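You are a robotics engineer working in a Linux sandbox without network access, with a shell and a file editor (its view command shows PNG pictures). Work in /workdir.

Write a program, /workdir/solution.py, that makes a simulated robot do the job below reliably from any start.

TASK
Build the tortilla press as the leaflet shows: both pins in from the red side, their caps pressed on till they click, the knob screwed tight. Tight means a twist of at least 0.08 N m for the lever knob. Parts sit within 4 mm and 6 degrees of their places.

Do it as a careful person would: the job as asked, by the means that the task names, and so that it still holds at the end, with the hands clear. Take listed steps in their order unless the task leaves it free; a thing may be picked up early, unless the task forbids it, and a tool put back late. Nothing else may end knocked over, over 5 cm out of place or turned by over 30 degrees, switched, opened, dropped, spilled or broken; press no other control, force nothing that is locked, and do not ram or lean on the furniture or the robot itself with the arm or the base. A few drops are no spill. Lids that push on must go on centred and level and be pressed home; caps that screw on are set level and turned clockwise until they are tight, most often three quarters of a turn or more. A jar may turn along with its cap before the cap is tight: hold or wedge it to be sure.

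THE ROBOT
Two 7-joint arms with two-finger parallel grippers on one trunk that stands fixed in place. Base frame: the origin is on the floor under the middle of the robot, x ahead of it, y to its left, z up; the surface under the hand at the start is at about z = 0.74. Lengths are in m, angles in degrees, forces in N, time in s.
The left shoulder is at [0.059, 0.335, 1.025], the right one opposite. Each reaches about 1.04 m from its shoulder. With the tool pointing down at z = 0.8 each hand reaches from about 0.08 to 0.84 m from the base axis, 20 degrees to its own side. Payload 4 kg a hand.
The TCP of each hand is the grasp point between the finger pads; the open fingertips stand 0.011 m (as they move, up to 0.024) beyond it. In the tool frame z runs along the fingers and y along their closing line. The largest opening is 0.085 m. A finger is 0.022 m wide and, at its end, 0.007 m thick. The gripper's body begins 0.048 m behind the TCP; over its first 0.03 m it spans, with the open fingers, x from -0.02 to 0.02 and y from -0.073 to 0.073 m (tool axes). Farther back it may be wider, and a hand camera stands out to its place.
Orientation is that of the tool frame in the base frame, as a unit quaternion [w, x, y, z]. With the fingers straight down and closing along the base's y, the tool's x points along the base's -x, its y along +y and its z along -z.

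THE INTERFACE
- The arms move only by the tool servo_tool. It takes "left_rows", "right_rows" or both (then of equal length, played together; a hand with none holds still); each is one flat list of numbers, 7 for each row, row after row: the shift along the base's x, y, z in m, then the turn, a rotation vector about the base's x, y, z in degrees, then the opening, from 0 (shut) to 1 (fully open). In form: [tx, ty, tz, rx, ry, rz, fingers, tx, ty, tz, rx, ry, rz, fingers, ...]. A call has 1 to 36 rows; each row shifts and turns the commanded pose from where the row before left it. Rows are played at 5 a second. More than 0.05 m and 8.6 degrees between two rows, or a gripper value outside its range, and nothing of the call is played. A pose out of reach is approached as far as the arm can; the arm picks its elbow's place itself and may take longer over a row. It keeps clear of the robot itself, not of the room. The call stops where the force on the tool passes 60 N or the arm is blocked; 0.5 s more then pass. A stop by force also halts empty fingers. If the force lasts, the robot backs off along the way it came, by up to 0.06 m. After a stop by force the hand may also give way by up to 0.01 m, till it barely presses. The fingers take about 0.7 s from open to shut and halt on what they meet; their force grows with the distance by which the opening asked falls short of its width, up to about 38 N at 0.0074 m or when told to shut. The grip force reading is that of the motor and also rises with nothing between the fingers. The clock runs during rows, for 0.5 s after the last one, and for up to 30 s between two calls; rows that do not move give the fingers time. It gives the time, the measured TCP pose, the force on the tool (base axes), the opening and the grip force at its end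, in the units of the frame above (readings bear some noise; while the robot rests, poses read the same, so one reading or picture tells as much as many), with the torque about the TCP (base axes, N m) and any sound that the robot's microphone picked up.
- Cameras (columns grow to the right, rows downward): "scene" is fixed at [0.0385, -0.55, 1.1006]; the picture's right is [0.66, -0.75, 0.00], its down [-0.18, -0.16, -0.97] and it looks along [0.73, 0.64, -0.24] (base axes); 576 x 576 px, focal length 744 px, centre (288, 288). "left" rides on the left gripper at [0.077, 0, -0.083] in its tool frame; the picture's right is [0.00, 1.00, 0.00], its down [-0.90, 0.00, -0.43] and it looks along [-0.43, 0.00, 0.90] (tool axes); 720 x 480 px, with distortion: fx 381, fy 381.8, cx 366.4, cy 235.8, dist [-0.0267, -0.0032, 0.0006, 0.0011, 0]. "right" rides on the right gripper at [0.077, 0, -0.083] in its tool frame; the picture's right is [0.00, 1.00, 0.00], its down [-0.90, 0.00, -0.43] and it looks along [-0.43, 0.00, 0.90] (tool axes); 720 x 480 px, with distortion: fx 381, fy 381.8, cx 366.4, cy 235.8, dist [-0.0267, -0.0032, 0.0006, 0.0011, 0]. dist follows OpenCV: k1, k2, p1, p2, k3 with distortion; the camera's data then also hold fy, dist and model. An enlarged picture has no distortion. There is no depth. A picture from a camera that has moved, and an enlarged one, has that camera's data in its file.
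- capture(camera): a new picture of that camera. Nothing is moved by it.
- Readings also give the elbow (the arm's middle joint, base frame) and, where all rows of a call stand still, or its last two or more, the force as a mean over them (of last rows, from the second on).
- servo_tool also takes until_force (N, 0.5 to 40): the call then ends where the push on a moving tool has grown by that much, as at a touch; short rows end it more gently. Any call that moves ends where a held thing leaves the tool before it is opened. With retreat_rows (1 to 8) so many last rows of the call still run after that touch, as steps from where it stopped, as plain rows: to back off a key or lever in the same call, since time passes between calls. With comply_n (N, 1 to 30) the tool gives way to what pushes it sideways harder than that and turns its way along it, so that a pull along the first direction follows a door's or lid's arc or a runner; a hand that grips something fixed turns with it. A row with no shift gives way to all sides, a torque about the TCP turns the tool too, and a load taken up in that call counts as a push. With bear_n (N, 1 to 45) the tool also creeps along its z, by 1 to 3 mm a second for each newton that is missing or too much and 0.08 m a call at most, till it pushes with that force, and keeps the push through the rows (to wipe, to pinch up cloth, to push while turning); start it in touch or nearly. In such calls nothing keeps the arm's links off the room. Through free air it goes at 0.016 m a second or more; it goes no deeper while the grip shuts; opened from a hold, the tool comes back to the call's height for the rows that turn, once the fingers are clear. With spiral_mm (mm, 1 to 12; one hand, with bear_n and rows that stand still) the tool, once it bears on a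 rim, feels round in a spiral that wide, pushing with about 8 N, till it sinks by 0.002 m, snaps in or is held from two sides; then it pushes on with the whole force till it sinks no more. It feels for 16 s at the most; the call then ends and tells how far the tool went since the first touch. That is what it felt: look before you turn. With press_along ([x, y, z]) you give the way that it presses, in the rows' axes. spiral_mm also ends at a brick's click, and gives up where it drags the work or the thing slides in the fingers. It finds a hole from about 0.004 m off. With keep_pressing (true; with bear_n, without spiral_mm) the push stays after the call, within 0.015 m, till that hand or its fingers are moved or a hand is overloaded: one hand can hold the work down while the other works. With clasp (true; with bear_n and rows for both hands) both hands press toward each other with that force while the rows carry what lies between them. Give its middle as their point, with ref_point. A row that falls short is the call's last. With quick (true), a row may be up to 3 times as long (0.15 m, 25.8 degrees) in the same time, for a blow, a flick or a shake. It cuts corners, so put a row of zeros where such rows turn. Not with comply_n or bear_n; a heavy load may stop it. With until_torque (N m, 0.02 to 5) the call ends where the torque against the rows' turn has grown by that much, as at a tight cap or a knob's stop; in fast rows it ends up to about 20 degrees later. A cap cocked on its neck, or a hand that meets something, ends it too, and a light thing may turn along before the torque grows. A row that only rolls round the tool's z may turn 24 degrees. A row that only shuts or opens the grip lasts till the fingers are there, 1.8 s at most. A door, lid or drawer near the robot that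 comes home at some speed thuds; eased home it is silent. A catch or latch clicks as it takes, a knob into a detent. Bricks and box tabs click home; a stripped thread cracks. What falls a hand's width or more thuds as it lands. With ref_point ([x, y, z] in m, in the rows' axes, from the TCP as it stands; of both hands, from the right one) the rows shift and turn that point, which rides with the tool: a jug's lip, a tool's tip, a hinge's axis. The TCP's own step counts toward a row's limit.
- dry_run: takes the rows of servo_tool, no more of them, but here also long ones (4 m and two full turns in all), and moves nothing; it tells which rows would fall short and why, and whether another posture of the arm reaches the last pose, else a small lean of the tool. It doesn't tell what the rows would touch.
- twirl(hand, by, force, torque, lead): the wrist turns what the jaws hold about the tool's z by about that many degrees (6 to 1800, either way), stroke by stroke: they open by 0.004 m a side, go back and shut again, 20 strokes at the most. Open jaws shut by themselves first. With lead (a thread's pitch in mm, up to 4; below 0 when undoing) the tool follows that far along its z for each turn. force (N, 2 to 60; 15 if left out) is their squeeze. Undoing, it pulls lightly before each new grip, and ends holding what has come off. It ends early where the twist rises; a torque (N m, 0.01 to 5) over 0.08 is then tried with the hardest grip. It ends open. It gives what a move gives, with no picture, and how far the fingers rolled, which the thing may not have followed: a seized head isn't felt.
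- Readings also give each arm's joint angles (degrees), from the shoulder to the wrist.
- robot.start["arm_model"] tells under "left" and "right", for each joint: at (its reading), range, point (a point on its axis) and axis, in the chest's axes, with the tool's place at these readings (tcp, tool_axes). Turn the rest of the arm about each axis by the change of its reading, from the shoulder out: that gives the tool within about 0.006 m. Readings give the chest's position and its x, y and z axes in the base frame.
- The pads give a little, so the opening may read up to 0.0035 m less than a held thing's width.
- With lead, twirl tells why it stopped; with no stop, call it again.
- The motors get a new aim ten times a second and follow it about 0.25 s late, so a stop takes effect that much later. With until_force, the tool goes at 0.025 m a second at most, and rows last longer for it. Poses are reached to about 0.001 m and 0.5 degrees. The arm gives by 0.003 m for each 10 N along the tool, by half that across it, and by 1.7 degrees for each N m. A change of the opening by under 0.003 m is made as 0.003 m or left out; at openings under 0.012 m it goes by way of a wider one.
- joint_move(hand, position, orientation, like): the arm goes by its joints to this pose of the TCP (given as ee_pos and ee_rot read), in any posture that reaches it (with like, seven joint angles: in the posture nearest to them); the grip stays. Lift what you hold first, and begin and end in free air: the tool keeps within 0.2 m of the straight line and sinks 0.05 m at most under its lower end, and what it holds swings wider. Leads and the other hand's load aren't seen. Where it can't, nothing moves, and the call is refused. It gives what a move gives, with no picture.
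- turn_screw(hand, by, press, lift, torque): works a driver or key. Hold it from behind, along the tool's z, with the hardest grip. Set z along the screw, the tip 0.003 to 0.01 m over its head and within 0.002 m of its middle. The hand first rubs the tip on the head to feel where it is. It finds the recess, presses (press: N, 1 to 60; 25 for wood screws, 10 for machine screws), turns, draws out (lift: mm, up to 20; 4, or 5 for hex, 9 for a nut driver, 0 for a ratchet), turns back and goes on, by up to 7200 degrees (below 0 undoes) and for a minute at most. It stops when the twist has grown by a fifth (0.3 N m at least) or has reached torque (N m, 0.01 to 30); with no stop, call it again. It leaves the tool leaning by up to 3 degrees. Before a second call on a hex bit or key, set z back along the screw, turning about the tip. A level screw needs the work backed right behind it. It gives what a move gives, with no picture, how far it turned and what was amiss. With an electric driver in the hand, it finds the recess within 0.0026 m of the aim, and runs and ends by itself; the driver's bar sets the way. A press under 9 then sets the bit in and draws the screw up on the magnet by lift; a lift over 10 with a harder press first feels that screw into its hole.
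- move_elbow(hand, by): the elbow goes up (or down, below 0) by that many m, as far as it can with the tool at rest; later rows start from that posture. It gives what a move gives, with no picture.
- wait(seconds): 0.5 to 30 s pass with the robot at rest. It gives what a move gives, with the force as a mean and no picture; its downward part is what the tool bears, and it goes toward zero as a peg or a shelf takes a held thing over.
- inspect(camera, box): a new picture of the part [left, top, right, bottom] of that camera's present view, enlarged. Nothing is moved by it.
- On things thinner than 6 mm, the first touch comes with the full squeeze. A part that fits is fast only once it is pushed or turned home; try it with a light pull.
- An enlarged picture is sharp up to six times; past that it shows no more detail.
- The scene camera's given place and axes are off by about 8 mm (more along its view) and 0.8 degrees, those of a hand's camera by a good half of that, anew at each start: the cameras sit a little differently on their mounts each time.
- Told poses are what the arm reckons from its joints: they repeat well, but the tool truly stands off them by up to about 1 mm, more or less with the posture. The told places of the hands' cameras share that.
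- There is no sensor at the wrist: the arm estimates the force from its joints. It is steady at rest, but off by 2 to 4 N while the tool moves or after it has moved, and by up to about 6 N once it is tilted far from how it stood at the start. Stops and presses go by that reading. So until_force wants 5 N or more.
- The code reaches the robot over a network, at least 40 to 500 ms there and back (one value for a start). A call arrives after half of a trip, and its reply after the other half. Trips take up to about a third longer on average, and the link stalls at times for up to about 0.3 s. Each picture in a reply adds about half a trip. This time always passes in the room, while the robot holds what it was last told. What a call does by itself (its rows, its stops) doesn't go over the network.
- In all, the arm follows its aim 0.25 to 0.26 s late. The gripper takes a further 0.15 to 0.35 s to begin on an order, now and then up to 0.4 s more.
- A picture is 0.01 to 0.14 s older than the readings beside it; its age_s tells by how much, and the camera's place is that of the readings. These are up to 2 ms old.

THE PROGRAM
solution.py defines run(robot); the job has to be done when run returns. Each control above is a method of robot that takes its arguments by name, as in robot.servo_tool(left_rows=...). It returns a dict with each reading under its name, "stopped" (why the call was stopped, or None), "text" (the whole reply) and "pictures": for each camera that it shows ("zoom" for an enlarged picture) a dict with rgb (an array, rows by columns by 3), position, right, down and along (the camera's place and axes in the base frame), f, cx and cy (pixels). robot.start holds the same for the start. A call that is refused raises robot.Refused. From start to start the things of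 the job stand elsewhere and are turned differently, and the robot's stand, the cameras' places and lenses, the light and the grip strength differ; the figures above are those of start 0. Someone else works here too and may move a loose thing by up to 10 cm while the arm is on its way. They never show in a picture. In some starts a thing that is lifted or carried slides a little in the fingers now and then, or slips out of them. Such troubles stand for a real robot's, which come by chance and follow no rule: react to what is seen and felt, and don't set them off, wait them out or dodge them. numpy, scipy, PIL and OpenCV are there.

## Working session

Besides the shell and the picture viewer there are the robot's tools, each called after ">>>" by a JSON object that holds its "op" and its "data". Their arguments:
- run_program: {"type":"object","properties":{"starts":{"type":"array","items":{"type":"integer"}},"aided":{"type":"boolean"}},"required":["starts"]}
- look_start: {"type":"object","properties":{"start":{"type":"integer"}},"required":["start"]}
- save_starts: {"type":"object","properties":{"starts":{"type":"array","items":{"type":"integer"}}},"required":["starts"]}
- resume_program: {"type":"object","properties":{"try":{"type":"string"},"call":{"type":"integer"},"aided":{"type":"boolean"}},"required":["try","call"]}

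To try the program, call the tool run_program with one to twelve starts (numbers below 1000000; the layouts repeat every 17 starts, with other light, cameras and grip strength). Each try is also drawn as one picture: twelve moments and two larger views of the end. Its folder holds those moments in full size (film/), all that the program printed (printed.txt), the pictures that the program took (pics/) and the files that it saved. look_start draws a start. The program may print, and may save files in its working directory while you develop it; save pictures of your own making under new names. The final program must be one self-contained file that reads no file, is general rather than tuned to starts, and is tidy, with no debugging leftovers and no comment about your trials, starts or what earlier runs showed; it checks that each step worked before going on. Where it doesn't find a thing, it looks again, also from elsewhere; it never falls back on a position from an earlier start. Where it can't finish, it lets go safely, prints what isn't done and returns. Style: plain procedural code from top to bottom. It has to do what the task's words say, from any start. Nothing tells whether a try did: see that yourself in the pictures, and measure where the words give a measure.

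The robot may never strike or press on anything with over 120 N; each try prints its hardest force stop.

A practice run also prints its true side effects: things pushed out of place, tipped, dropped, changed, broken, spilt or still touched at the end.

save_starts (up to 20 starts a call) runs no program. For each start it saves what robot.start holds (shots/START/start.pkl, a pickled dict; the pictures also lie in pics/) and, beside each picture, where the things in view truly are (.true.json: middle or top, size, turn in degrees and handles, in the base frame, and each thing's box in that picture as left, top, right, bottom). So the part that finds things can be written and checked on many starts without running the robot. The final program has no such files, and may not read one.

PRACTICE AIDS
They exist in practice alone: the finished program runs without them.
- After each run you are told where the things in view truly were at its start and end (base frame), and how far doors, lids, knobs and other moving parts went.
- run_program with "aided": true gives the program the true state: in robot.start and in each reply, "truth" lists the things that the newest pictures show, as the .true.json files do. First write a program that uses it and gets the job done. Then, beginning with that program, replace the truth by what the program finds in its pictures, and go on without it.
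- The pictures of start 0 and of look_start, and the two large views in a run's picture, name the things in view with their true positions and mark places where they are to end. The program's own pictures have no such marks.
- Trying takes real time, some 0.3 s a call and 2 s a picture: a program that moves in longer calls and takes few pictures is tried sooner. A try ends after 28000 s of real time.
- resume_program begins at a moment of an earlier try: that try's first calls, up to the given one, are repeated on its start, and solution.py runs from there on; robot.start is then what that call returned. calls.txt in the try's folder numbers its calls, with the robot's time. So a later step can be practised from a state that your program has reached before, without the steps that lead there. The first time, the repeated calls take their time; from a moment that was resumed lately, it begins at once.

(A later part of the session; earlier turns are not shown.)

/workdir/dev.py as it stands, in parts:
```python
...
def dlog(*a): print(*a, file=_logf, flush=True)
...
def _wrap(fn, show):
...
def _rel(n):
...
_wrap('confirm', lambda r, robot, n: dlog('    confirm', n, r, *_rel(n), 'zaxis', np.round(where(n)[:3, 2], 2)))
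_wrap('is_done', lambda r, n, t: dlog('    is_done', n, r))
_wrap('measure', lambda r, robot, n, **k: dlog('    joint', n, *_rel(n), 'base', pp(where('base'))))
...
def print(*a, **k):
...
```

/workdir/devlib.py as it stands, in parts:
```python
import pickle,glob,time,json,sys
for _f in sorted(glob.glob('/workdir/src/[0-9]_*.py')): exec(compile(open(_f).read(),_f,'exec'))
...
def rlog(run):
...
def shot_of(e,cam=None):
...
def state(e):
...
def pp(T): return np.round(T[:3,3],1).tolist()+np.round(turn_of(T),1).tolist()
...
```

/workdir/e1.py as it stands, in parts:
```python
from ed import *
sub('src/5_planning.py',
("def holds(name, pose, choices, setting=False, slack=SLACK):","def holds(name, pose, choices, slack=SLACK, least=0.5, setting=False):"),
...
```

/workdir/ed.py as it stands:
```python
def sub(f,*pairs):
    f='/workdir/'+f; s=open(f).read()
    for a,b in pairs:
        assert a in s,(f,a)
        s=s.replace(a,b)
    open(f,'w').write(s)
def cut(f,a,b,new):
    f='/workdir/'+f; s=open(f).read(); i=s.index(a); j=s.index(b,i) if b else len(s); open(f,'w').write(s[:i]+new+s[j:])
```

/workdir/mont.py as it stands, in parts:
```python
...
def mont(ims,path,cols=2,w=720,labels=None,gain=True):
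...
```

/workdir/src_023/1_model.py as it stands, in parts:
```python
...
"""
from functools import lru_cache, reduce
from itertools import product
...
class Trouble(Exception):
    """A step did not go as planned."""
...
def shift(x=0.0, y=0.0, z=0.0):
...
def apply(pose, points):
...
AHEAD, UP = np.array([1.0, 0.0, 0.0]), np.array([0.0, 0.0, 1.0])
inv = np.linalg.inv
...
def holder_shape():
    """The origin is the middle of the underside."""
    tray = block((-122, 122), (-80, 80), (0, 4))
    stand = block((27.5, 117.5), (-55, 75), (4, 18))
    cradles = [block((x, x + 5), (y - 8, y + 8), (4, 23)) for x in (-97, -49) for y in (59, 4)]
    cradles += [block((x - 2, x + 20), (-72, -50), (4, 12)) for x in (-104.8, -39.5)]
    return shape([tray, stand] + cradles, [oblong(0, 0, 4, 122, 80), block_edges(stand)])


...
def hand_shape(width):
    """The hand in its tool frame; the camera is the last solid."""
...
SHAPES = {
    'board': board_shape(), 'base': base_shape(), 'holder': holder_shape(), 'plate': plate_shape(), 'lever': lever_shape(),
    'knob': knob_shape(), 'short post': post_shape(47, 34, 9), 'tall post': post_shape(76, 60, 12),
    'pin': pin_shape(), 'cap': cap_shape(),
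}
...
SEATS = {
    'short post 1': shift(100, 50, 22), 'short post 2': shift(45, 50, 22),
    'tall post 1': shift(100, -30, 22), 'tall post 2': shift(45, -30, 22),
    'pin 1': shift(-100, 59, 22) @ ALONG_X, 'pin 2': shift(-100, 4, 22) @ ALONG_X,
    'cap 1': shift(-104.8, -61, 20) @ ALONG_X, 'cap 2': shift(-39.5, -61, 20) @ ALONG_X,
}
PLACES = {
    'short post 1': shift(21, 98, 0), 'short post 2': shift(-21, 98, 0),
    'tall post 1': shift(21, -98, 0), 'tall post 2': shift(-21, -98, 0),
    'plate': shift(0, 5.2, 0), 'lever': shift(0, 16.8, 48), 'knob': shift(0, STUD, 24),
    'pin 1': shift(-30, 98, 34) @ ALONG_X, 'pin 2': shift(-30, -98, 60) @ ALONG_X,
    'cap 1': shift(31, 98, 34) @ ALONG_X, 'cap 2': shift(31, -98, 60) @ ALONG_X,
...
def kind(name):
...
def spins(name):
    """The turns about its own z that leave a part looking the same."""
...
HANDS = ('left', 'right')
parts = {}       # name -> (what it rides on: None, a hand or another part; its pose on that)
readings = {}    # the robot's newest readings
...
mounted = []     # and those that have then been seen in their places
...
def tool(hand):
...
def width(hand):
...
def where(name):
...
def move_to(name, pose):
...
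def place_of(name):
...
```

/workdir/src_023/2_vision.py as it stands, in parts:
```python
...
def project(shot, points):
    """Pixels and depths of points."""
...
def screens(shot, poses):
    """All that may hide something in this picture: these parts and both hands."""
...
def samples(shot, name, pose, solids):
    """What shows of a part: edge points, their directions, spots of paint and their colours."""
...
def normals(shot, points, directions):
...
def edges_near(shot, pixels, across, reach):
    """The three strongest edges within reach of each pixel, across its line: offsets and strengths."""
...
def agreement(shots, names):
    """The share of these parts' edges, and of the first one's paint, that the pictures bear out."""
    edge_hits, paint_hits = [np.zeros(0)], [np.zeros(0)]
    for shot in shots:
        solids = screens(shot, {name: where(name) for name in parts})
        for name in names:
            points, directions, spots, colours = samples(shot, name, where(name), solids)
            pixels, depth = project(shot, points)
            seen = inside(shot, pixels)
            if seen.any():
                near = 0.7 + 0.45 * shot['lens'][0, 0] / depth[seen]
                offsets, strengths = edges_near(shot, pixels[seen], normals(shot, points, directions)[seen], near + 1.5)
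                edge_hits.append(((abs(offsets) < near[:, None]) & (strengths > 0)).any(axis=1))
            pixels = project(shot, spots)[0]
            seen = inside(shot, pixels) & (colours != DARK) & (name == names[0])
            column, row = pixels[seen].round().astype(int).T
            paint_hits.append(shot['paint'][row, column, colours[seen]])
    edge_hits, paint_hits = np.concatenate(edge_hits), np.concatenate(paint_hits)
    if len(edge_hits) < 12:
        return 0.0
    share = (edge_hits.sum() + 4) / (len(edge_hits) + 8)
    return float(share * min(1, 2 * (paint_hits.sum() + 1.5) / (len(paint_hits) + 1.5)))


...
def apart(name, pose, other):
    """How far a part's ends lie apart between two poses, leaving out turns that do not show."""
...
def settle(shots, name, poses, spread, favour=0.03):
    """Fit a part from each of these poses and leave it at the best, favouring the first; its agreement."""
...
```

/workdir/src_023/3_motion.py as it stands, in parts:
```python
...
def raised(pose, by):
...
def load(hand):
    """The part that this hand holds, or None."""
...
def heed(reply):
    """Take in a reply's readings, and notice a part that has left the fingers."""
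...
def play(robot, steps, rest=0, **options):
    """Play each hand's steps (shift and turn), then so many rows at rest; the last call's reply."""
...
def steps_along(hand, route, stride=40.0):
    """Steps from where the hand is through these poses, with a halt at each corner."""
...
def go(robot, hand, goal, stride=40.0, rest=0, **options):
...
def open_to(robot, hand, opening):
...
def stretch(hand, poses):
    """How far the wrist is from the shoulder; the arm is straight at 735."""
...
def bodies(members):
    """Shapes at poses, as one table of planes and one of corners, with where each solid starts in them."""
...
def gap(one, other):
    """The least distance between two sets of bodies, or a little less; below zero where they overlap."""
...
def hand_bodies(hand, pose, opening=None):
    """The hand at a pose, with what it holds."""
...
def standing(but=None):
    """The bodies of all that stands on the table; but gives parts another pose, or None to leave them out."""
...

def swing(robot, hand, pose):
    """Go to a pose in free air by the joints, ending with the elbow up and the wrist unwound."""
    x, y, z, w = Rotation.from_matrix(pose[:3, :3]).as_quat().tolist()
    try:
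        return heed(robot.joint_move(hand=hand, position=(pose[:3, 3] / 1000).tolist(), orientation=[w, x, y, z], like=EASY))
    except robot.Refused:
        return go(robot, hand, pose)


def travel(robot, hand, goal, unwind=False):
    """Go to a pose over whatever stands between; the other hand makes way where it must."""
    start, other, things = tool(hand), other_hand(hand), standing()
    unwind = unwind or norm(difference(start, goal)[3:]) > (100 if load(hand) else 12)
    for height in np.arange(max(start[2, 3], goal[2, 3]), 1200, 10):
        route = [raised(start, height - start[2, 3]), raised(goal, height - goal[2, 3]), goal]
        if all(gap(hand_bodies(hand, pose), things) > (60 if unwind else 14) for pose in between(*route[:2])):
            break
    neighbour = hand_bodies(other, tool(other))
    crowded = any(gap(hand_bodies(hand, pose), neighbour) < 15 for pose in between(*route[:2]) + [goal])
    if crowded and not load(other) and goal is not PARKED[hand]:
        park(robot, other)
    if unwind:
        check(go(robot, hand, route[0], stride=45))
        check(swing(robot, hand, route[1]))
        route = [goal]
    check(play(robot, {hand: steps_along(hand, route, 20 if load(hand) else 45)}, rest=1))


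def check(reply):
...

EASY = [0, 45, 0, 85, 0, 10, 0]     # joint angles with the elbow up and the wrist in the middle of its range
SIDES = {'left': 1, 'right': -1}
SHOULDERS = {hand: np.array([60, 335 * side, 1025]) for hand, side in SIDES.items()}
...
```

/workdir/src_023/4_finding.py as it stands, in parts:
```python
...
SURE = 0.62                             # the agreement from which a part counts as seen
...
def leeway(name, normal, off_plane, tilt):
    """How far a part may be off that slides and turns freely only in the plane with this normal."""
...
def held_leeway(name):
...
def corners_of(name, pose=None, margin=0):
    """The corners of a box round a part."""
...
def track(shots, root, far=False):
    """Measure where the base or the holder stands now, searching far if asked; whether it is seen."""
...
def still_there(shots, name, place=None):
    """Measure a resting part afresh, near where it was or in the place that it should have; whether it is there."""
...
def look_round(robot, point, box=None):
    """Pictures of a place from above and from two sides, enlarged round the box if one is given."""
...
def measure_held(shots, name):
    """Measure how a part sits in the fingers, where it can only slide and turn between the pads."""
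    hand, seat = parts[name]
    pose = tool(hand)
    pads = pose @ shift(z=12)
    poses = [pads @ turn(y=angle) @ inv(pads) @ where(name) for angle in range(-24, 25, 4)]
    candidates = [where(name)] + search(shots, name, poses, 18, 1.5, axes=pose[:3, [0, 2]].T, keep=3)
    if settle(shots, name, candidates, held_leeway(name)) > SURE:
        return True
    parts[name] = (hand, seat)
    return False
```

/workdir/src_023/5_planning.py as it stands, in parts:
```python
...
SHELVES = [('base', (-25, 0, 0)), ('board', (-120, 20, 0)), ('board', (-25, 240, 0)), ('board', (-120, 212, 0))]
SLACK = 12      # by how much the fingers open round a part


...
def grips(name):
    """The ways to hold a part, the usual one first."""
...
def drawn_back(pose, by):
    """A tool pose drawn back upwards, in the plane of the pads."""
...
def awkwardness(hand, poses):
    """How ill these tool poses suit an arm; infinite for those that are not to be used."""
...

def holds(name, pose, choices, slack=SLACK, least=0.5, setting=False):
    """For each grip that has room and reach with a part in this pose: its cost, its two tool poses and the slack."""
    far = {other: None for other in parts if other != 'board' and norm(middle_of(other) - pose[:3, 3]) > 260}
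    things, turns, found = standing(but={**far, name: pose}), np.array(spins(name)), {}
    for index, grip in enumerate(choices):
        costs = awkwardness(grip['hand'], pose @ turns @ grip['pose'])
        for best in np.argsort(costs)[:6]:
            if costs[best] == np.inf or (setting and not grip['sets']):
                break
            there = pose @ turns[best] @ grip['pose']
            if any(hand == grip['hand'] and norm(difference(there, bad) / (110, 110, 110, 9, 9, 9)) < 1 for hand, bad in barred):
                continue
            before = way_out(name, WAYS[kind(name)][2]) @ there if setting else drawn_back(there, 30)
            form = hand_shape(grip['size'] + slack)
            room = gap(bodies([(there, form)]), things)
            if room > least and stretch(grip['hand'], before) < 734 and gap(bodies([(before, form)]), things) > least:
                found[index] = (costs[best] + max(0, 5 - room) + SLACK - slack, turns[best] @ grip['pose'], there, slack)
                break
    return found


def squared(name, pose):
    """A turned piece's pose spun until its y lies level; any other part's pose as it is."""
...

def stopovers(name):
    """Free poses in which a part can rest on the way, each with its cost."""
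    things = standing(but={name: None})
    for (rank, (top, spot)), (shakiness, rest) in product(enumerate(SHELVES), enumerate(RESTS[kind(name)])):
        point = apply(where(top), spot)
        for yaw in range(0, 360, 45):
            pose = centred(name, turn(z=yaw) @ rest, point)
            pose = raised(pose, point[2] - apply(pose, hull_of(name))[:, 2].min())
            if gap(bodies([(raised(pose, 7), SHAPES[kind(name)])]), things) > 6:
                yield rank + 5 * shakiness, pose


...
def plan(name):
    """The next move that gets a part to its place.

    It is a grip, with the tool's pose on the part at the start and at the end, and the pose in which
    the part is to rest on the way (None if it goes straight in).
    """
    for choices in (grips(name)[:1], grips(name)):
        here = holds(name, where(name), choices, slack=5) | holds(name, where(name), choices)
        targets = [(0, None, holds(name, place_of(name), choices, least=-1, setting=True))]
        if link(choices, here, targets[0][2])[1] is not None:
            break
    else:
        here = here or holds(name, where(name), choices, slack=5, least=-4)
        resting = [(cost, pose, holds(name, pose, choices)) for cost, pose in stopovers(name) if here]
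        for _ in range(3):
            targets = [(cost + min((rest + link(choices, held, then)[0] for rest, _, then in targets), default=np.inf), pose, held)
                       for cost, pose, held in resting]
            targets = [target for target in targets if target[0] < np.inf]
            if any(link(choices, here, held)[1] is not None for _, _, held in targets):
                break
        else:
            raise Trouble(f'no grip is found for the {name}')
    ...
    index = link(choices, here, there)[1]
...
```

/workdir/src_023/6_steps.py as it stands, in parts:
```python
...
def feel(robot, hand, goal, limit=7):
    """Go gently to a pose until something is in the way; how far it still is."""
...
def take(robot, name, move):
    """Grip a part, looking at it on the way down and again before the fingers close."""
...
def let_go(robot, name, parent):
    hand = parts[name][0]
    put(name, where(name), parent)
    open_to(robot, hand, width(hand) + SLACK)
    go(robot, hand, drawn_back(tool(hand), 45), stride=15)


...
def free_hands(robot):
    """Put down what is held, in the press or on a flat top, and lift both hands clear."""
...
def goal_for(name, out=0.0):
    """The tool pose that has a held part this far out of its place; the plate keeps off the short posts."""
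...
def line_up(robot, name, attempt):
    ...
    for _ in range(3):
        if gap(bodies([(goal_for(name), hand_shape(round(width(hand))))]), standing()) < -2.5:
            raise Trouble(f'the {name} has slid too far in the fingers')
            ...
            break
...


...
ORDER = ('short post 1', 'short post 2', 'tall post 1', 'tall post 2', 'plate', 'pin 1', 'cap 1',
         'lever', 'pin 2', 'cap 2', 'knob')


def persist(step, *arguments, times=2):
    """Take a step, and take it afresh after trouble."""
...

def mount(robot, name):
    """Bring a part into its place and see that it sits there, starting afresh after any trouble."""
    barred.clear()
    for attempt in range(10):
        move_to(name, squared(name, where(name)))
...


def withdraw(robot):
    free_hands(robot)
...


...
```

View /workdir/pics/m0.png

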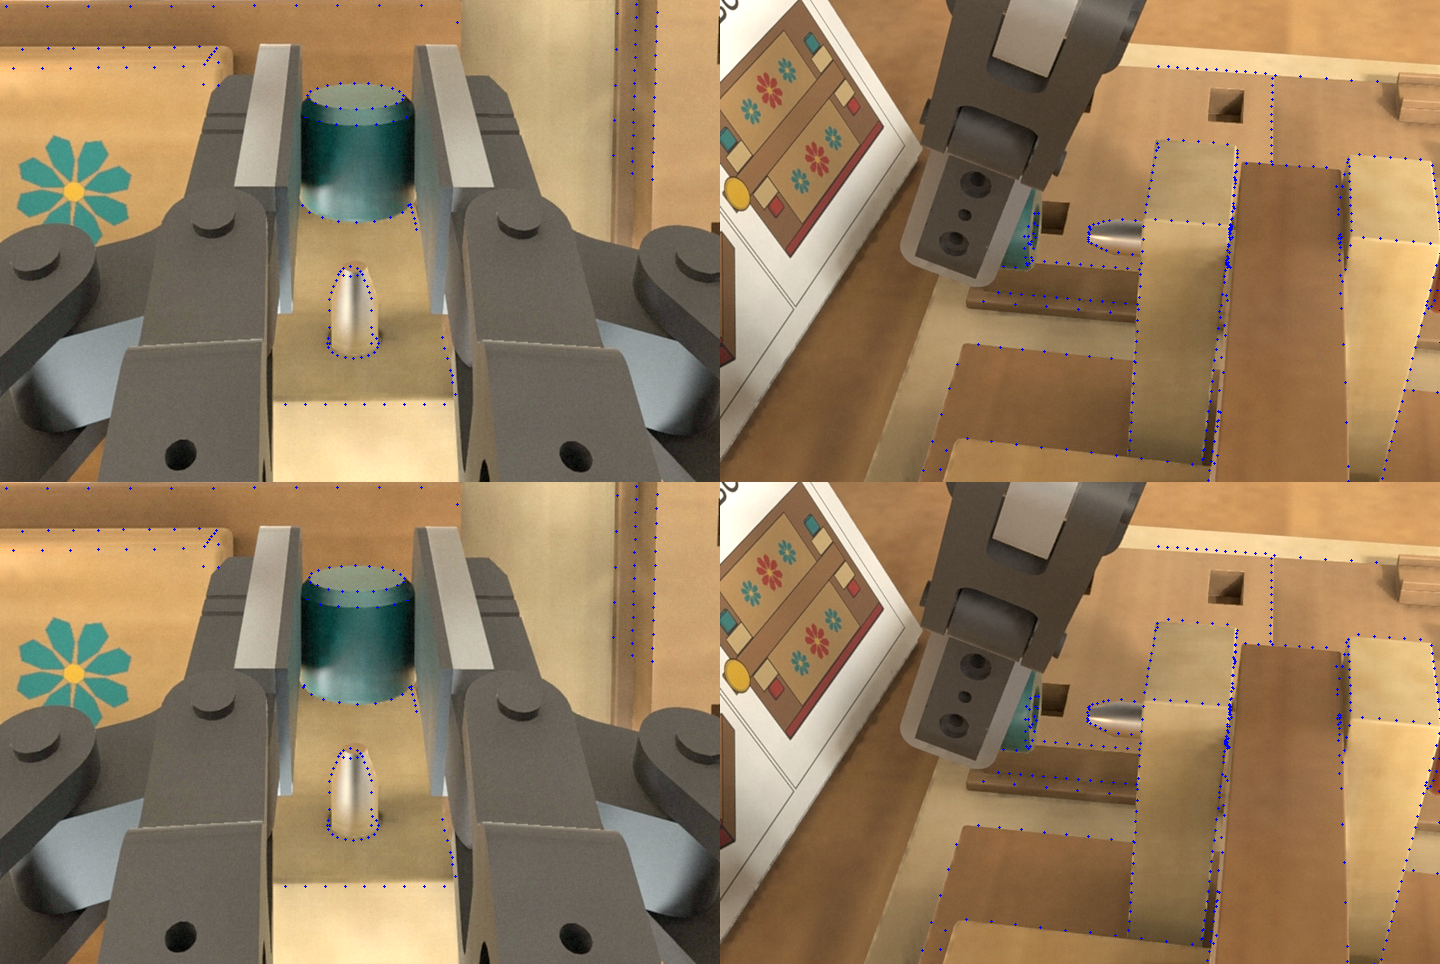

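```bash
cd /workdir && cat >> t_c.py <<'EOF'
ims=[]
for shot in shots:
    solids=screens(shot,{n:where(n) for n in parts})
    points,directions,spots,colours=samples(shot,name,where(name),solids)
    pixels,depth=project(shot,points); near=0.7+0.45*shot['lens'][0,0]/depth
    o,s=edges_near(shot,pixels,normals(shot,points,directions),near+1.5)
    hit=((abs(o)<near[:,None])&(s>0)).any(axis=1)
    px=project(shot,spots)[0].round().astype(int)
    ph=shot['paint'][px[:,1],px[:,0],colours]
    print(len(hit),hit.mean(),len(ph),ph.round(1),near.mean(),shot['grain'])
    c=pixels.mean(0).astype(int); h=90
    im=cv2.resize(shot['rgb'][c[1]-h:c[1]+h,c[0]-h:c[0]+h],None,fx=4,fy=4,interpolation=cv2.INTER_CUBIC).copy()
    for u,k in zip(pixels,hit): cv2.circle(im,tuple(((u-c+h+.5)*4).astype(int).tolist()),3,(0,255,0) if k else (255,0,0),-1)
    for u,k in zip(px,ph): cv2.circle(im,tuple(((u-c+h+.5)*4).astype(int).tolist()),5,(255,255,255) if k>.5 else (255,0,255),1)
    ims.append(im)
mont(ims,'pics/m0.png',cols=2,w=720,gain=False)
EOF
python t_c.py | tail -4
```

```text
start [6.5, 0.0, -1.0, 0.0, -16.0, -0.0] 0.67 [5.0, -0.2, -0.9, -0.1, -13.0, -0.1] [0.79, 0.44] [0.4, -0.1, -0.0, 0.0, 0.1, 0.0]
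[0.75, 0.66]
37 1.0 16 [0.3 1.  0.7 1.  1.  1.  0.2 0.1 0.  0.  0.1 0.1 0.1 0.  0.1 0. ] 3.433514059795003 0.015714848965406418
23 0.6956521739130435 8 [0.  0.  0.8 0.5 0.5 0.8 0.  0.8] 2.677270396781591 0.014805236451327801
```

View /workdir/pics/m0.png

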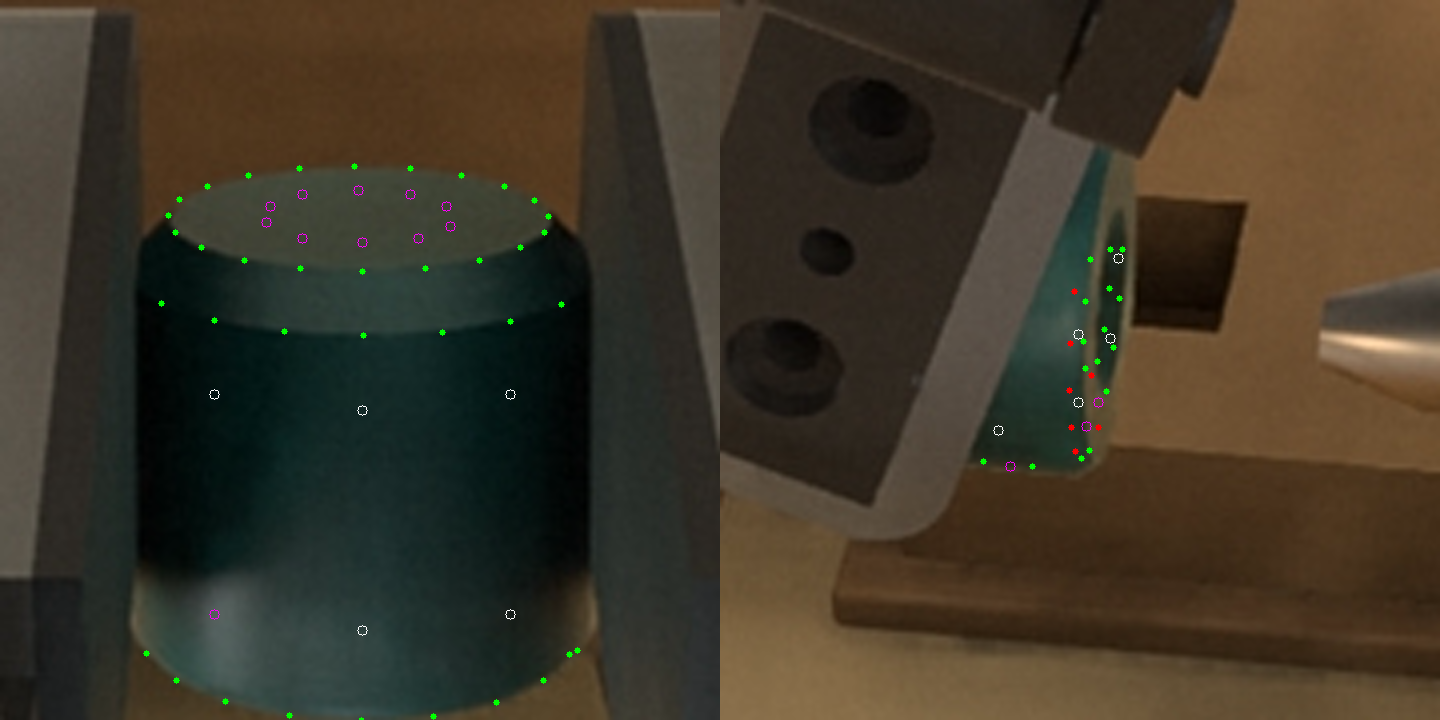

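```bash
cd /workdir && cat > t_g.py <<'EOF'
from devlib import *
def worst(pose,w,k=4,but=None):
    out=[]
    f=hand_shape(w)
    for n in parts:
        if parts[n][0] in HANDS: continue
        P=(but or {}).get(n,where(n))
        for j,(pl,co) in enumerate(zip(SHAPES[kind(n)]['planes'],SHAPES[kind(n)]['corners'])):
            for i,(hp,hc) in enumerate(zip(f['planes'],f['corners'])):
                g=gap(bodies([(pose,{'planes':[hp],'corners':[hc]})]),bodies([(P,{'planes':[pl],'corners':[co]})]))
                out.append((round(g,1),n,j,'hand',i))
    return sorted(out)[:k]
if __name__=='__main__':
    L=rlog('023_start25'); by={e[6]:i for i,e in enumerate(L)}
    state(L[by[356]]); print(worst(goal_for('cap 2'),20)); print([(n,pp(inv(PLACES[n])@parts[n][1])) for n in parts if parts[n][0]=='base'])
    for run in ('023_start20','023_start23','023_start28','023_start17'):
        L=rlog(run); by={e[6]:i for i,e in enumerate(L)}
        for nm in ('cap 1','cap 2','pin 1','pin 2'):
            n=int([l for l in open(glob.glob('runs/'+run)[0]+'/dev.txt') if l.startswith('== mount '+nm)][0].split()[-1])
            state(L[by[n+1]]); readings.update(L[by[n]][2])
            g=grips(nm)[0]; print(run,nm,'seat off',pp(inv(SEATS[nm])@inv(where('holder'))@squared(nm,where(nm))))
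            for tag,pose in (('here',squared(nm,where(nm))),('place',place_of(nm))):
                T=np.array(spins(nm)); c=awkwardness('right',pose@T@g['pose'])
                print('  ',tag,[(round(c[b],1),int(b*12),worst(pose@T[b]@g['pose'],32,1,{nm:pose})[0][:3]) for b in np.argsort(c)[:3] if c[b]<np.inf])
EOF
python t_g.py
```

```text
[(np.float64(-2.8), 'tall post 1', 0, 'hand', 4), (np.float64(-2.7), 'tall post 1', 0, 'hand', 0), (np.float64(-2.7), 'tall post 1', 0, 'hand', 3), (np.float64(-1.2), 'tall post 1', 0, 'hand', 1)]
[('short post 1', [0.0, 0.0, 0.0, -0.0, 0.0, -0.0]), ('short post 2', [0.0, 0.0, -0.0, -0.0, 0.0, -0.0]), ('tall post 1', [0.5, -0.1, 0.1, 0.3, 2.9, 0.3]), ('tall post 2', [-0.3, 0.1, -0.0, 0.2, 0.4, 0.3]), ('pin 1', [0.0, 0.0, -0.0, 0.0, -0.0, -0.0]), ('pin 2', [-0.0, -0.4, -1.6, 0.3, 0.1, 0.0]), ('cap 1', [0.0, 0.0, 0.0, 0.0, -0.0, -0.0]), ('plate', [-0.4, -0.1, -0.3, 0.0, 0.6, -1.0]), ('lever', [1.7, 4.2, 1.2, -0.7, 2.2, 0.5])]
023_start20 cap 1 seat off [0.3, 0.4, -0.9, -0.2, -0.0, 0.0]
   here [(np.float64(-2.3), 0, (np.float64(4.5), 'holder', 6)), (np.float64(1.0), 12, (np.float64(3.0), 'holder', 6)), (np.float64(1.0), 348, (np.float64(3.9), 'holder', 6))]
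   place [(np.float64(4.7), 24, (np.float64(-1.2), 'plate', 0)), (np.float64(7.7), 36, (np.float64(-10.0), 'plate', 1))]
023_start20 cap 2 seat off [0.7, -0.0, -1.4, -0.4, 0.5, -0.0]
   here [(np.float64(-2.3), 0, (np.float64(4.9), 'holder', 7)), (np.float64(0.9), 12, (np.float64(3.4), 'holder', 7)), (np.float64(1.0), 348, (np.float64(3.5), 'holder', 7))]
   place [(np.float64(-2.2), 0, (np.float64(1.0), 'tall post 1', 0)), (np.float64(1.0), 12, (np.float64(-0.0), 'tall post 1', 0)), (np.float64(1.8), 348, (np.float64(0.2), 'tall post 1', 0))]
023_start20 pin 1 seat off [0.0, 0.1, 0.2, -0.0, 0.0, 0.0]
   here [(np.float64(-2.1), 0, (np.float64(6.0), 'pin 1', 0)), (np.float64(1.1), 348, (np.float64(4.1), 'holder', 0)), (np.float64(1.1), 12, (np.float64(4.1), 'holder', 0))]
   place [(np.float64(-2.1), 0, (np.float64(1.5), 'short post 2', 0)), (np.float64(1.1), 12, (np.float64(0.5), 'plate', 0)), (np.float64(4.5), 24, (np.float64(-1.5), 'plate', 0))]
023_start20 pin 2 seat off [-0.6, 0.7, -1.1, 0.1, 0.3, 0.0]
   here [(np.float64(-2.1), 0, (np.float64(6.0), 'pin 2', 0)), (np.float64(1.1), 348, (np.float64(4.9), 'holder', 0)), (np.float64(1.1), 12, (np.float64(4.9), 'holder', 0))]
   place [(np.float64(-2.1), 0, (np.float64(1.5), 'tall post 2', 0)), (np.float64(1.1), 12, (np.float64(1.5), 'tall post 2', 0)), (np.float64(1.1), 348, (np.float64(1.5), 'tall post 2', 0))]
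023_start23 cap 1 seat off [0.1, 0.1, -1.0, -0.1, -0.0, 0.0]
   here [(np.float64(-2.3), 0, (np.float64(4.8), 'holder', 6)), (np.float64(1.0), 12, (np.float64(3.3), 'holder', 6)), (np.float64(1.0), 348, (np.float64(3.6), 'holder', 6))]
   place [(np.float64(5.3), 24, (np.float64(-1.4), 'plate', 0)), (np.float64(7.7), 36, (np.float64(-10.5), 'plate', 1))]
023_start23 cap 2 seat off [0.7, 0.2, -0.3, -0.4, 0.7, -0.0]
   here [(np.float64(-2.3), 0, (np.float64(4.6), 'holder', 7)), (np.float64(0.9), 12, (np.float64(3.2), 'holder', 7)), (np.float64(1.0), 348, (np.float64(3.8), 'holder', 7))]
   place [(np.float64(-2.2), 0, (np.float64(1.7), 'tall post 1', 0)), (np.float64(1.0), 12, (np.float64(0.7), 'tall post 1', 0)), (np.float64(2.3), 348, (np.float64(0.8), 'tall post 1', 0))]
023_start23 pin 1 seat off [0.0, 0.2, 0.0, -0.1, 0.0, 0.0]
   here [(np.float64(-2.1), 0, (np.float64(6.0), 'pin 1', 0)), (np.float64(1.1), 348, (np.float64(4.1), 'holder', 0)), (np.float64(1.1), 12, (np.float64(4.1), 'holder', 0))]
   place [(np.float64(-2.1), 0, (np.float64(1.2), 'short post 2', 0)), (np.float64(1.1), 12, (np.float64(0.9), 'plate', 0)), (np.float64(4.5), 24, (np.float64(-2.0), 'plate', 0))]
023_start23 pin 2 seat off [-0.7, 0.4, -1.3, -0.1, 0.2, 0.0]
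   here [(np.float64(-2.1), 0, (np.float64(6.0), 'pin 2', 0)), (np.float64(1.1), 348, (np.float64(4.9), 'holder', 0)), (np.float64(1.1), 12, (np.float64(4.8), 'holder', 0))]
   place [(np.float64(-2.1), 0, (np.float64(1.6), 'tall post 2', 0)), (np.float64(1.1), 12, (np.float64(1.6), 'tall post 2', 0)), (np.float64(1.1), 348, (np.float64(1.6), 'tall post 2', 0))]
023_start28 cap 1 seat off [0.1, 0.1, -0.9, -0.1, 0.0, -0.0]
   here [(np.float64(-2.2), 0, (np.float64(4.9), 'holder', 6)), (np.float64(1.0), 12, (np.float64(3.4), 'holder', 6)), (np.float64(1.0), 348, (np.float64(3.6), 'holder', 6))]
   place [(np.float64(5.3), 24, (np.float64(-1.2), 'plate', 0)), (np.float64(7.7), 36, (np.float64(-10.1), 'plate', 1))]
023_start28 cap 2 seat off [0.9, 1.5, -1.0, -0.2, 0.4, -0.0]
   here [(np.float64(-2.3), 0, (np.float64(3.4), 'holder', 7)), (np.float64(1.0), 12, (np.float64(1.9), 'holder', 7)), (np.float64(1.0), 348, (np.float64(4.7), 'holder', 0))]
   place [(np.float64(-2.2), 0, (np.float64(1.0), 'tall post 1', 0)), (np.float64(1.0), 12, (np.float64(0.0), 'tall post 1', 0)), (np.float64(2.3), 348, (np.float64(0.1), 'tall post 1', 0))]
023_start28 pin 1 seat off [0.0, 0.2, -0.3, -0.1, 0.0, 0.0]
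   here [(np.float64(-2.1), 0, (np.float64(6.0), 'pin 1', 0)), (np.float64(1.1), 348, (np.float64(4.1), 'holder', 0)), (np.float64(1.1), 12, (np.float64(4.1), 'holder', 0))]
   place [(np.float64(-2.0), 0, (np.float64(1.5), 'short post 2', 0)), (np.float64(1.1), 12, (np.float64(0.5), 'plate', 0)), (np.float64(4.5), 24, (np.float64(-1.7), 'plate', 0))]
023_start28 pin 2 seat off [-0.8, 0.4, -1.0, -0.2, 0.2, 0.0]
   here [(np.float64(-2.1), 0, (np.float64(6.0), 'pin 2', 0)), (np.float64(1.1), 348, (np.float64(5.0), 'holder', 0)), (np.float64(1.1), 12, (np.float64(5.0), 'holder', 0))]
   place [(np.float64(-2.1), 0, (np.float64(1.3), 'tall post 2', 0)), (np.float64(1.1), 12, (np.float64(1.3), 'tall post 2', 0)), (np.float64(1.1), 348, (np.float64(1.3), 'tall post 2', 0))]
023_start17 cap 1 seat off [0.2, 0.1, -1.1, 0.1, 0.1, 0.0]
   here [(np.float64(-2.3), 0, (np.float64(4.9), 'holder', 6)), (np.float64(1.0), 12, (np.float64(3.3), 'holder', 6)), (np.float64(1.0), 348, (np.float64(3.6), 'holder', 6))]
   place [(np.float64(5.5), 24, (np.float64(-0.8), 'short post 1', 0)), (np.float64(7.6), 36, (np.float64(-8.9), 'plate', 1))]
023_start17 cap 2 seat off [0.8, -0.2, -1.6, -0.2, 0.2, -0.0]
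   here [(np.float64(-2.3), 0, (np.float64(4.8), 'holder', 7)), (np.float64(0.9), 12, (np.float64(3.6), 'holder', 7)), (np.float64(1.0), 348, (np.float64(3.3), 'holder', 7))]
   place [(np.float64(-2.3), 0, (np.float64(1.2), 'tall post 1', 0)), (np.float64(1.0), 12, (np.float64(0.2), 'tall post 1', 0)), (np.float64(2.6), 348, (np.float64(0.2), 'tall post 1', 0))]
023_start17 pin 1 seat off [0.0, 0.0, 0.4, -0.1, -0.0, 0.0]
   here [(np.float64(-2.2), 0, (np.float64(6.0), 'pin 1', 0)), (np.float64(1.1), 348, (np.float64(4.1), 'holder', 0)), (np.float64(1.1), 12, (np.float64(4.1), 'holder', 0))]
   place [(np.float64(-2.1), 0, (np.float64(1.4), 'short post 2', 0)), (np.float64(1.1), 12, (np.float64(1.1), 'plate', 0)), (np.float64(4.5), 24, (np.float64(-0.9), 'plate', 0))]
023_start17 pin 2 seat off [0.5, -0.2, -2.2, -0.4, 0.3, -0.0]
   here [(np.float64(-2.2), 0, (np.float64(6.0), 'pin 2', 0)), (np.float64(1.1), 348, (np.float64(3.8), 'holder', 0)), (np.float64(1.1), 12, (np.float64(3.8), 'holder', 0))]
   place [(np.float64(-2.1), 0, (np.float64(1.5), 'tall post 2', 0)), (np.float64(1.1), 12, (np.float64(1.5), 'tall post 2', 0)), (np.float64(1.1), 348, (np.float64(1.4), 'tall post 2', 0))]
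```

```bash
cd /workdir && cat > e24.py <<'EOF'
from ed import *
sub('src/2_vision.py',("min(1, 2 * (paint_hits.sum() + 1.5) / (len(paint_hits) + 1.5))","min(1, 3 * (paint_hits.sum() + 1) / (len(paint_hits) + 1))"))
sub('src/4_finding.py',("settle(shots, name, candidates, held_leeway(name)) > SURE","settle(shots, name, candidates, held_leeway(name), favour=0.08) > SURE"))
cut('src/3_motion.py','def swing(','def travel(','''def aloft(hand, pose):
    """A pose lifted high over the kit, and drawn towards the shoulder as far as the arm's reach asks."""
    pose = raised(pose, max(0, HIGH - pose[2, 3]))
    while stretch(hand, pose) > 700:
        pose = shift(*(SHOULDERS[hand] - pose[:3, 3]) * (0.02, 0.02, 0)) @ pose
    return pose


def swing(robot, hand, pose):
    """Go to a high pose by the joints, ending with the elbow up and the wrist unwound; else go straight."""
    x, y, z, w = Rotation.from_matrix(pose[:3, :3]).as_quat().tolist()
    if tool(hand)[2, 3] > HIGH - 30:
        with suppress(robot.Refused):
            return heed(robot.joint_move(hand=hand, position=(pose[:3, 3] / 1000).tolist(),
                                         orientation=[w, x, y, z], like=EASY))
    return go(robot, hand, pose)


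''')
sub('src/3_motion.py',("""        check(go(robot, hand, route[0], stride=45))
        check(swing(robot, hand, route[1]))
        route = [goal]
""","""        check(play(robot, {hand: steps_along(hand, [route[0], aloft(hand, route.pop(0))], 45)}))
        check(swing(robot, hand, aloft(hand, route[0])))
"""),
("EASY = [0,","HIGH = 1000                         # from this height a move by the joints cannot sink into the kit\nEASY = [0,"))
sub('src/1_model.py',("from functools","from contextlib import suppress\nfrom functools"),
("(-72, -50), (4, 12))","(-72, -50), (4, 13))"))
sub('src/5_planning.py',
("SLACK = 12      # by how much the fingers open round a part\n","SLACK, TIGHT = 12, 6    # by how much the fingers open round a part, and where there is little room\n"),
("""    things, turns, found = standing(but={**far, name: pose}), np.array(spins(name)), {}
""","""    changes = far | (as_drawn() if setting else {})
    things, others = standing(but=changes | {name: pose}), standing(but=changes | {name: None})
    turns, found = np.array(spins(name)), {}
"""),
("""            if room > least and stretch(grip['hand'], before) < 734 and gap(bodies([(before, form)]), things) > least:
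""","""            if (room > least and stretch(grip['hand'], before) < 734 and gap(bodies([(before, form)]), things) > least
                    and gap(bodies([(there, hand_shape(grip['size']))]), others) > least):
"""),
("def holds(",'''def as_drawn():
    """The exact places of the mounted parts, into which they yield when they are pushed."""
    return {name: place_of(name) for name in mounted}


def holds('''),
("choices, slack=5) |","choices, TIGHT) |"),
("choices, least=-1, setting=True)","choices, TIGHT, least=-2, setting=True)"),
("choices, slack=5, least=-4)","choices, TIGHT, least=-4)"))
sub('src/6_steps.py',
("""    open_to(robot, hand, width(hand) + SLACK)
    go(robot, hand, drawn_back(tool(hand), 45), stride=15)
""","""    roomy = gap(hand_bodies(hand, tool(hand), width(hand) + SLACK), standing(but={name: None})) > 0
    open_to(robot, hand, width(hand) + (SLACK if roomy else TIGHT + 1))
    go(robot, hand, drawn_back(tool(hand), 45), stride=15)
"""),
("hand_shape(round(width(hand))))]), standing()) < -2.5","hand_shape(round(width(hand))))]), standing(but=as_drawn())) < -4"),
("def withdraw(",'''def askew(robot, name):
    """Look at the whole press; how far the ends of a mounted part are from their places."""
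    shots = look_round(robot, apply(where('base'), (0, 0, 30)), corners_of('base', margin=30))
    if not (track(shots, 'base', far=True) and still_there(shots, name, place_of(name))):
        raise Trouble(f'the {name} is not seen on the press')
    return apart(name, where(name), place_of(name))


def straighten(robot, name):
    """A hinged part has play on its pin: while it lies askew, take hold of it and lead it to its place."""
    if any(load(hand) for hand in HANDS):
        free_hands(robot)
    for allowed in (2.5, 3, 3.5):
        if askew(robot, name) < allowed:
            return
        move = plan(name)
        if move['stopover'] is not None:
            break
        take(robot, name, move)
        feel(robot, move['hand'], goal_for(name))
        let_go(robot, name, 'base')
    if askew(robot, name) > 4:
        print(f'The {name} stays a little askew.')


def withdraw('''),
("""            mount(robot, name)
    except""","""            mount(robot, name)
            if name in HINGED:
                persist(straighten, robot, HINGED[name], times=3)
    except"""),
("""         'lever', 'pin 2', 'cap 2', 'knob')
""","""         'lever', 'pin 2', 'cap 2', 'knob')
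HINGED = {'cap 1': 'plate', 'knob': 'lever'}    # after which step a hinged part is straightened
"""))
sub('dev.py',("_wrap('is_done',","_wrap('askew', lambda r, robot, n: dlog('    askew', n, round(r, 1), *_rel(n)))\n_wrap('is_done',"))
EOF
python e24.py && sh build.sh dev.py && cat > t_s.py <<'EOF'
from devlib import *
for run,ns in (('023_start25',(650,655)),('023_start23',(456,461))):
    L=rlog(run); by={e[6]:i for i,e in enumerate(L)}
    for n in ns:
        state(L[by[n]]); print(run,n,settle([shot_of(L[by[n]])],'cap 2',[where('cap 2')],leeway('cap 2',UP,.8,.3)))
for run in sorted(glob.glob('runs/023_*')):
    run=run[5:]; L=rlog(run); by={e[6]:i for i,e in enumerate(L)}; out=[]
    for nm in ORDER:
        l=[l for l in open('runs/'+run+'/dev.txt') if l.startswith('== mount '+nm)]
        if not l: continue
        n=int(l[0].split()[-1]); state(L[by[n+1]]); readings.update(L[by[n]][2]); mounted[:]=ORDER[:ORDER.index(nm)]
        move_to(nm,squared(nm,where(nm))); m=plan(nm)
        if m['cost']!=grips(nm)[0]['cost'] or m['hand']!=grips(nm)[0]['hand'] or not np.allclose(m['pose'],grips(nm)[0]['pose']): out.append((nm,m['hand'],m['stopover'] is not None))
    state(L[-1]); mounted[:]=ORDER
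    try: m=plan('lever'); s=(m['hand'],np.round(m['start'][:3,3]),np.round((where('lever')@m['start'])[:3,2],2),m['stopover'],m['slack'])
    except Trouble as t: s=t
    print(run,out,pp(inv(PLACES['lever'])@parts['lever'][1]),pp(inv(PLACES['plate'])@parts['plate'][1]),s)
EOF
time python t_s.py
```

```text
023_start25 650 0.803030303030303
023_start25 655 0.7878787878787878
023_start23 456 0.8059701492537313
023_start23 461 0.835820895522388
023_start17 [('cap 2', 'right', False)] [3.0, -3.3, 0.1, 0.1, 0.7, -0.9] [-0.0, 1.9, -0.4, 0.2, 0.4, 0.2] ('left', array([  0., -42.,  30.]), array([-0.01, -0.42, -0.91]), None, 12)
023_start18 [('pin 1', 'left', False)] [3.6, -2.7, 0.5, -0.2, 1.5, -1.0] [-0.3, 2.1, -0.3, 0.1, 0.3, -0.5] ('left', array([  0., -42.,  30.]), array([-0.03, -0.43, -0.9 ]), None, 12)
023_start19 [] [3.2, -4.0, 0.2, 0.1, 1.1, -2.0] [-0.2, 2.2, -0.2, 0.1, 0.4, -0.1] ('left', array([  0., -42.,  30.]), array([-0.03, -0.42, -0.91]), None, 12)
023_start20 [] [2.6, -2.5, -0.0, 0.2, 0.8, -0.5] [0.8, 0.7, -0.1, 0.0, 0.1, -0.1] ('left', array([  0., -42.,  30.]), array([-0.02, -0.42, -0.91]), None, 12)
023_start21 [] [2.4, -3.5, 0.1, 0.1, 0.7, -0.3] [-0.6, 1.8, -0.3, 0.1, 0.4, -0.4] ('left', array([  0., -42.,  30.]), array([-0.01, -0.42, -0.91]), None, 12)
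023_start22 [] [0.1, -2.5, 0.4, 0.0, 0.8, -3.2] [0.8, 2.1, -0.2, 0.1, 0.2, 0.4] ('left', array([  0., -42.,  30.]), array([-0.04, -0.42, -0.91]), None, 12)
023_start23 [] [-0.9, -4.2, -0.0, -0.0, 1.1, 0.2] [-1.3, 0.6, 0.7, -0.3, -0.3, -0.2] ('left', array([  0., -42.,  30.]), array([ 0.03, -0.42, -0.91]), None, 12)
023_start24 [] [2.9, -2.2, 0.4, 0.0, 0.8, -1.3] [0.4, 1.8, -0.4, 0.1, 0.3, -0.4] ('left', array([  0., -42.,  30.]), array([-0.02, -0.42, -0.91]), None, 12)
023_start25 [] [-1.3, 1.8, -0.4, -0.1, 1.1, 0.2] [-2.7, -0.2, -0.1, -0.0, 0.8, -1.1] ('left', array([  0., -42.,  30.]), array([-0.12, -0.41, -0.9 ]), None, 12)
023_start26 [] [4.5, -3.3, 0.0, 0.2, 0.7, -1.7] [0.8, 1.5, -0.3, 0.1, 0.4, -0.4] ('left', array([  0., -42.,  30.]), array([-0.02, -0.42, -0.91]), None, 12)
023_start27 [] [3.3, -1.8, 0.6, -0.3, 1.7, -3.7] [0.7, 0.9, -0.1, 0.2, 0.6, -0.1] ('left', array([  0., -42.,  30.]), array([-0.06, -0.43, -0.9 ]), None, 12)
023_start28 [('cap 2', 'right', False)] [2.4, -2.8, -0.0, -0.1, 0.7, -1.0] [0.3, 2.7, -0.0, 0.1, 0.1, 0.1] ('left', array([  0., -42.,  30.]), array([-0.02, -0.42, -0.91]), None, 12)
real	0m5.540s
user	0m5.581s
sys	0m0.160s
```

```bash
cd /workdir && cat > t_g2.py <<'EOF'
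from t_g import *
for run,nm in (('023_start17','cap 2'),('023_start18','pin 1'),('023_start28','cap 2')):
    L=rlog(run); by={e[6]:i for i,e in enumerate(L)}
    n=int([l for l in open('runs/'+run+'/dev.txt') if l.startswith('== mount '+nm)][0].split()[-1])
    state(L[by[n+1]]); readings.update(L[by[n]][2])
    g=grips(nm)[0]; print(run,nm,'seat off',pp(inv(SEATS[nm])@inv(where('holder'))@squared(nm,where(nm))))
    for tag,pose in (('here',squared(nm,where(nm))),('place',place_of(nm))):
        T=np.array(spins(nm)); c=awkwardness('right',pose@T@g['pose'])
        for w in (32,26,20): print('  ',tag,w,[(round(c[b],1),int(b*12),worst(pose@T[b]@g['pose'],w,1,{nm:pose if w>20 else shift(z=-999)})[0][:3]) for b in np.argsort(c)[:3] if c[b]<np.inf])
EOF
python t_g2.py | sed 's/np.float64//g'
```

```text
023_start17 cap 2 seat off [0.8, -0.2, -1.6, -0.2, 0.2, -0.0]
   here 32 [((-2.3), 0, ((4.8), 'holder', 7)), ((0.9), 12, ((3.6), 'holder', 7)), ((1.0), 348, ((3.3), 'holder', 7))]
   here 26 [((-2.3), 0, ((1.8), 'holder', 7)), ((0.9), 12, ((0.7), 'holder', 7)), ((1.0), 348, ((0.4), 'holder', 7))]
   here 20 [((-2.3), 0, ((0.5), 'holder', 7)), ((0.9), 12, ((-2.2), 'holder', 7)), ((1.0), 348, ((-2.6), 'holder', 7))]
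   place 32 [((-2.3), 0, ((1.2), 'tall post 1', 0)), ((1.0), 12, ((0.2), 'tall post 1', 0)), ((2.6), 348, ((0.2), 'tall post 1', 0))]
   place 26 [((-2.3), 0, ((0.7), 'tall post 1', 0)), ((1.0), 12, ((-1.0), 'tall post 1', 0)), ((2.6), 348, ((-0.9), 'tall post 1', 0))]
   place 20 [((-2.3), 0, ((0.4), 'tall post 1', 0)), ((1.0), 12, ((-1.0), 'tall post 1', 0)), ((2.6), 348, ((-0.9), 'tall post 1', 0))]
023_start18 pin 1 seat off [0.1, 0.1, 1.2, -0.3, 0.0, -0.0]
   here 32 [((-2.0), 0, ((-5.4), 'knob', 1)), ((1.2), 348, ((-5.0), 'knob', 1)), ((1.2), 12, ((-4.6), 'knob', 1))]
   here 26 [((-2.0), 0, ((-3.4), 'knob', 1)), ((1.2), 348, ((-3.0), 'knob', 1)), ((1.2), 12, ((-2.9), 'knob', 1))]
   here 20 [((-2.0), 0, ((-0.8), 'knob', 1)), ((1.2), 348, ((-0.5), 'knob', 1)), ((1.2), 12, ((-0.4), 'knob', 1))]
   place 32 [((-2.1), 0, ((1.4), 'short post 2', 0)), ((1.1), 12, ((1.0), 'plate', 0)), ((4.5), 24, ((-2.0), 'plate', 0))]
   place 26 [((-2.1), 0, ((1.4), 'short post 2', 0)), ((1.1), 12, ((1.4), 'short post 2', 0)), ((4.5), 24, ((1.0), 'plate', 0))]
   place 20 [((-2.1), 0, ((1.4), 'short post 2', 0)), ((1.1), 12, ((1.4), 'short post 2', 0)), ((4.5), 24, ((1.5), 'short post 2', 0))]
023_start28 cap 2 seat off [0.9, 1.5, -1.0, -0.2, 0.4, -0.0]
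   here 32 [((-2.3), 0, ((3.4), 'holder', 7)), ((1.0), 12, ((1.9), 'holder', 7)), ((1.0), 348, ((4.7), 'holder', 0))]
   here 26 [((-2.3), 0, ((0.4), 'holder', 7)), ((1.0), 12, ((-1.0), 'holder', 7)), ((1.0), 348, ((2.1), 'holder', 7))]
   here 20 [((-2.3), 0, ((0.4), 'holder', 7)), ((1.0), 12, ((-3.1), 'holder', 7)), ((1.0), 348, ((-0.8), 'holder', 7))]
   place 32 [((-2.2), 0, ((1.0), 'tall post 1', 0)), ((1.0), 12, ((0.0), 'tall post 1', 0)), ((2.3), 348, ((0.1), 'tall post 1', 0))]
   place 26 [((-2.2), 0, ((0.7), 'tall post 1', 0)), ((1.0), 12, ((-1.1), 'tall post 1', 0)), ((2.3), 348, ((-1.0), 'tall post 1', 0))]
   place 20 [((-2.2), 0, ((0.3), 'tall post 1', 0)), ((1.0), 12, ((-1.1), 'tall post 1', 0)), ((2.3), 348, ((-1.0), 'tall post 1', 0))]
```

```bash
cd /workdir && python - <<'EOF'
from ed import *
sub('src/5_planning.py',("hand_shape(grip['size']))]), others) > least)","hand_shape(grip['size'] - 4))]), others) > least - 1.5)"))
EOF
python t_s.py | cut -c1-70; sed -i 's/^import pickle,glob/import pickle,glob/' devlib.py; cat t_p2.py | head -30; sh build.sh dev.py
```

```text
023_start25 650 0.803030303030303
023_start25 655 0.7878787878787878
023_start23 456 0.8059701492537313
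023_start23 461 0.835820895522388
023_start17 [] [3.0, -3.3, 0.1, 0.1, 0.7, -0.9] [-0.0, 1.9, -0.4, 0.2,
023_start18 [('pin 1', 'left', False)] [3.6, -2.7, 0.5, -0.2, 1.5, -1.
023_start19 [] [3.2, -4.0, 0.2, 0.1, 1.1, -2.0] [-0.2, 2.2, -0.2, 0.1,
023_start20 [] [2.6, -2.5, -0.0, 0.2, 0.8, -0.5] [0.8, 0.7, -0.1, 0.0,
023_start21 [] [2.4, -3.5, 0.1, 0.1, 0.7, -0.3] [-0.6, 1.8, -0.3, 0.1,
023_start22 [] [0.1, -2.5, 0.4, 0.0, 0.8, -3.2] [0.8, 2.1, -0.2, 0.1, 
023_start23 [] [-0.9, -4.2, -0.0, -0.0, 1.1, 0.2] [-1.3, 0.6, 0.7, -0.
023_start24 [] [2.9, -2.2, 0.4, 0.0, 0.8, -1.3] [0.4, 1.8, -0.4, 0.1, 
023_start25 [] [-1.3, 1.8, -0.4, -0.1, 1.1, 0.2] [-2.7, -0.2, -0.1, -0
023_start26 [] [4.5, -3.3, 0.0, 0.2, 0.7, -1.7] [0.8, 1.5, -0.3, 0.1, 
023_start27 [] [3.3, -1.8, 0.6, -0.3, 1.7, -3.7] [0.7, 0.9, -0.1, 0.2,
023_start28 [] [2.4, -2.8, -0.0, -0.1, 0.7, -1.0] [0.3, 2.7, -0.0, 0.1
from t_p import *
rng=np.random.default_rng(int(sys.argv[2]) if len(sys.argv)>2 else 0)
for name in sys.argv[1].split(','):
  for trial in range(8):
    nominal(710,70,0); put('board',levelled('base')@shift(z=-26))
    for n in ORDER[:ORDER.index(name)]: put(n,place_of(n),carrier_of(n))
    a,b=middle_of(name),apply(place_of(name),centre_of(name)); put(name,where(name)); H=relief(name); things=standing({name:None})
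    while True:
        p=a+(b-a)*rng.random()+rng.normal(0,30,3); r=rng.integers(len(RESTS[kind(name)]))
        pose=centred(name,turn(z=rng.random()*360 if name not in('plate','lever') else rng.normal(0,15))@RESTS[kind(name)][r],p)
        pose=shift(*landed(name,pose,np.zeros((1,3)),H)[0])@pose
        c=apply(pose,centre_of(name)); low=apply(pose,hull_of(name))[:,2].min()
        if gap(bodies([(raised(pose,1),SHAPES[kind(name)])]),things)>0 and abs(H[int((c[1]+700)/2),int(c[0]/2)]-low)<2: break
    put(name,pose); print(name,'rest',r,np.round(c),'axis',np.round(pose[:3,2],1))
    for k in range(4):
        t=time.time(); move_to(name,squared(name,where(name)))
        try: m=plan(name)
        except Trouble as e: print('   FAIL',e,round(time.time()-t)); break
        print('  ',round(time.time()-t,1),end=''); show(name,m)
        if m['stopover'] is None: break
        put(name,m['stopover'])
```

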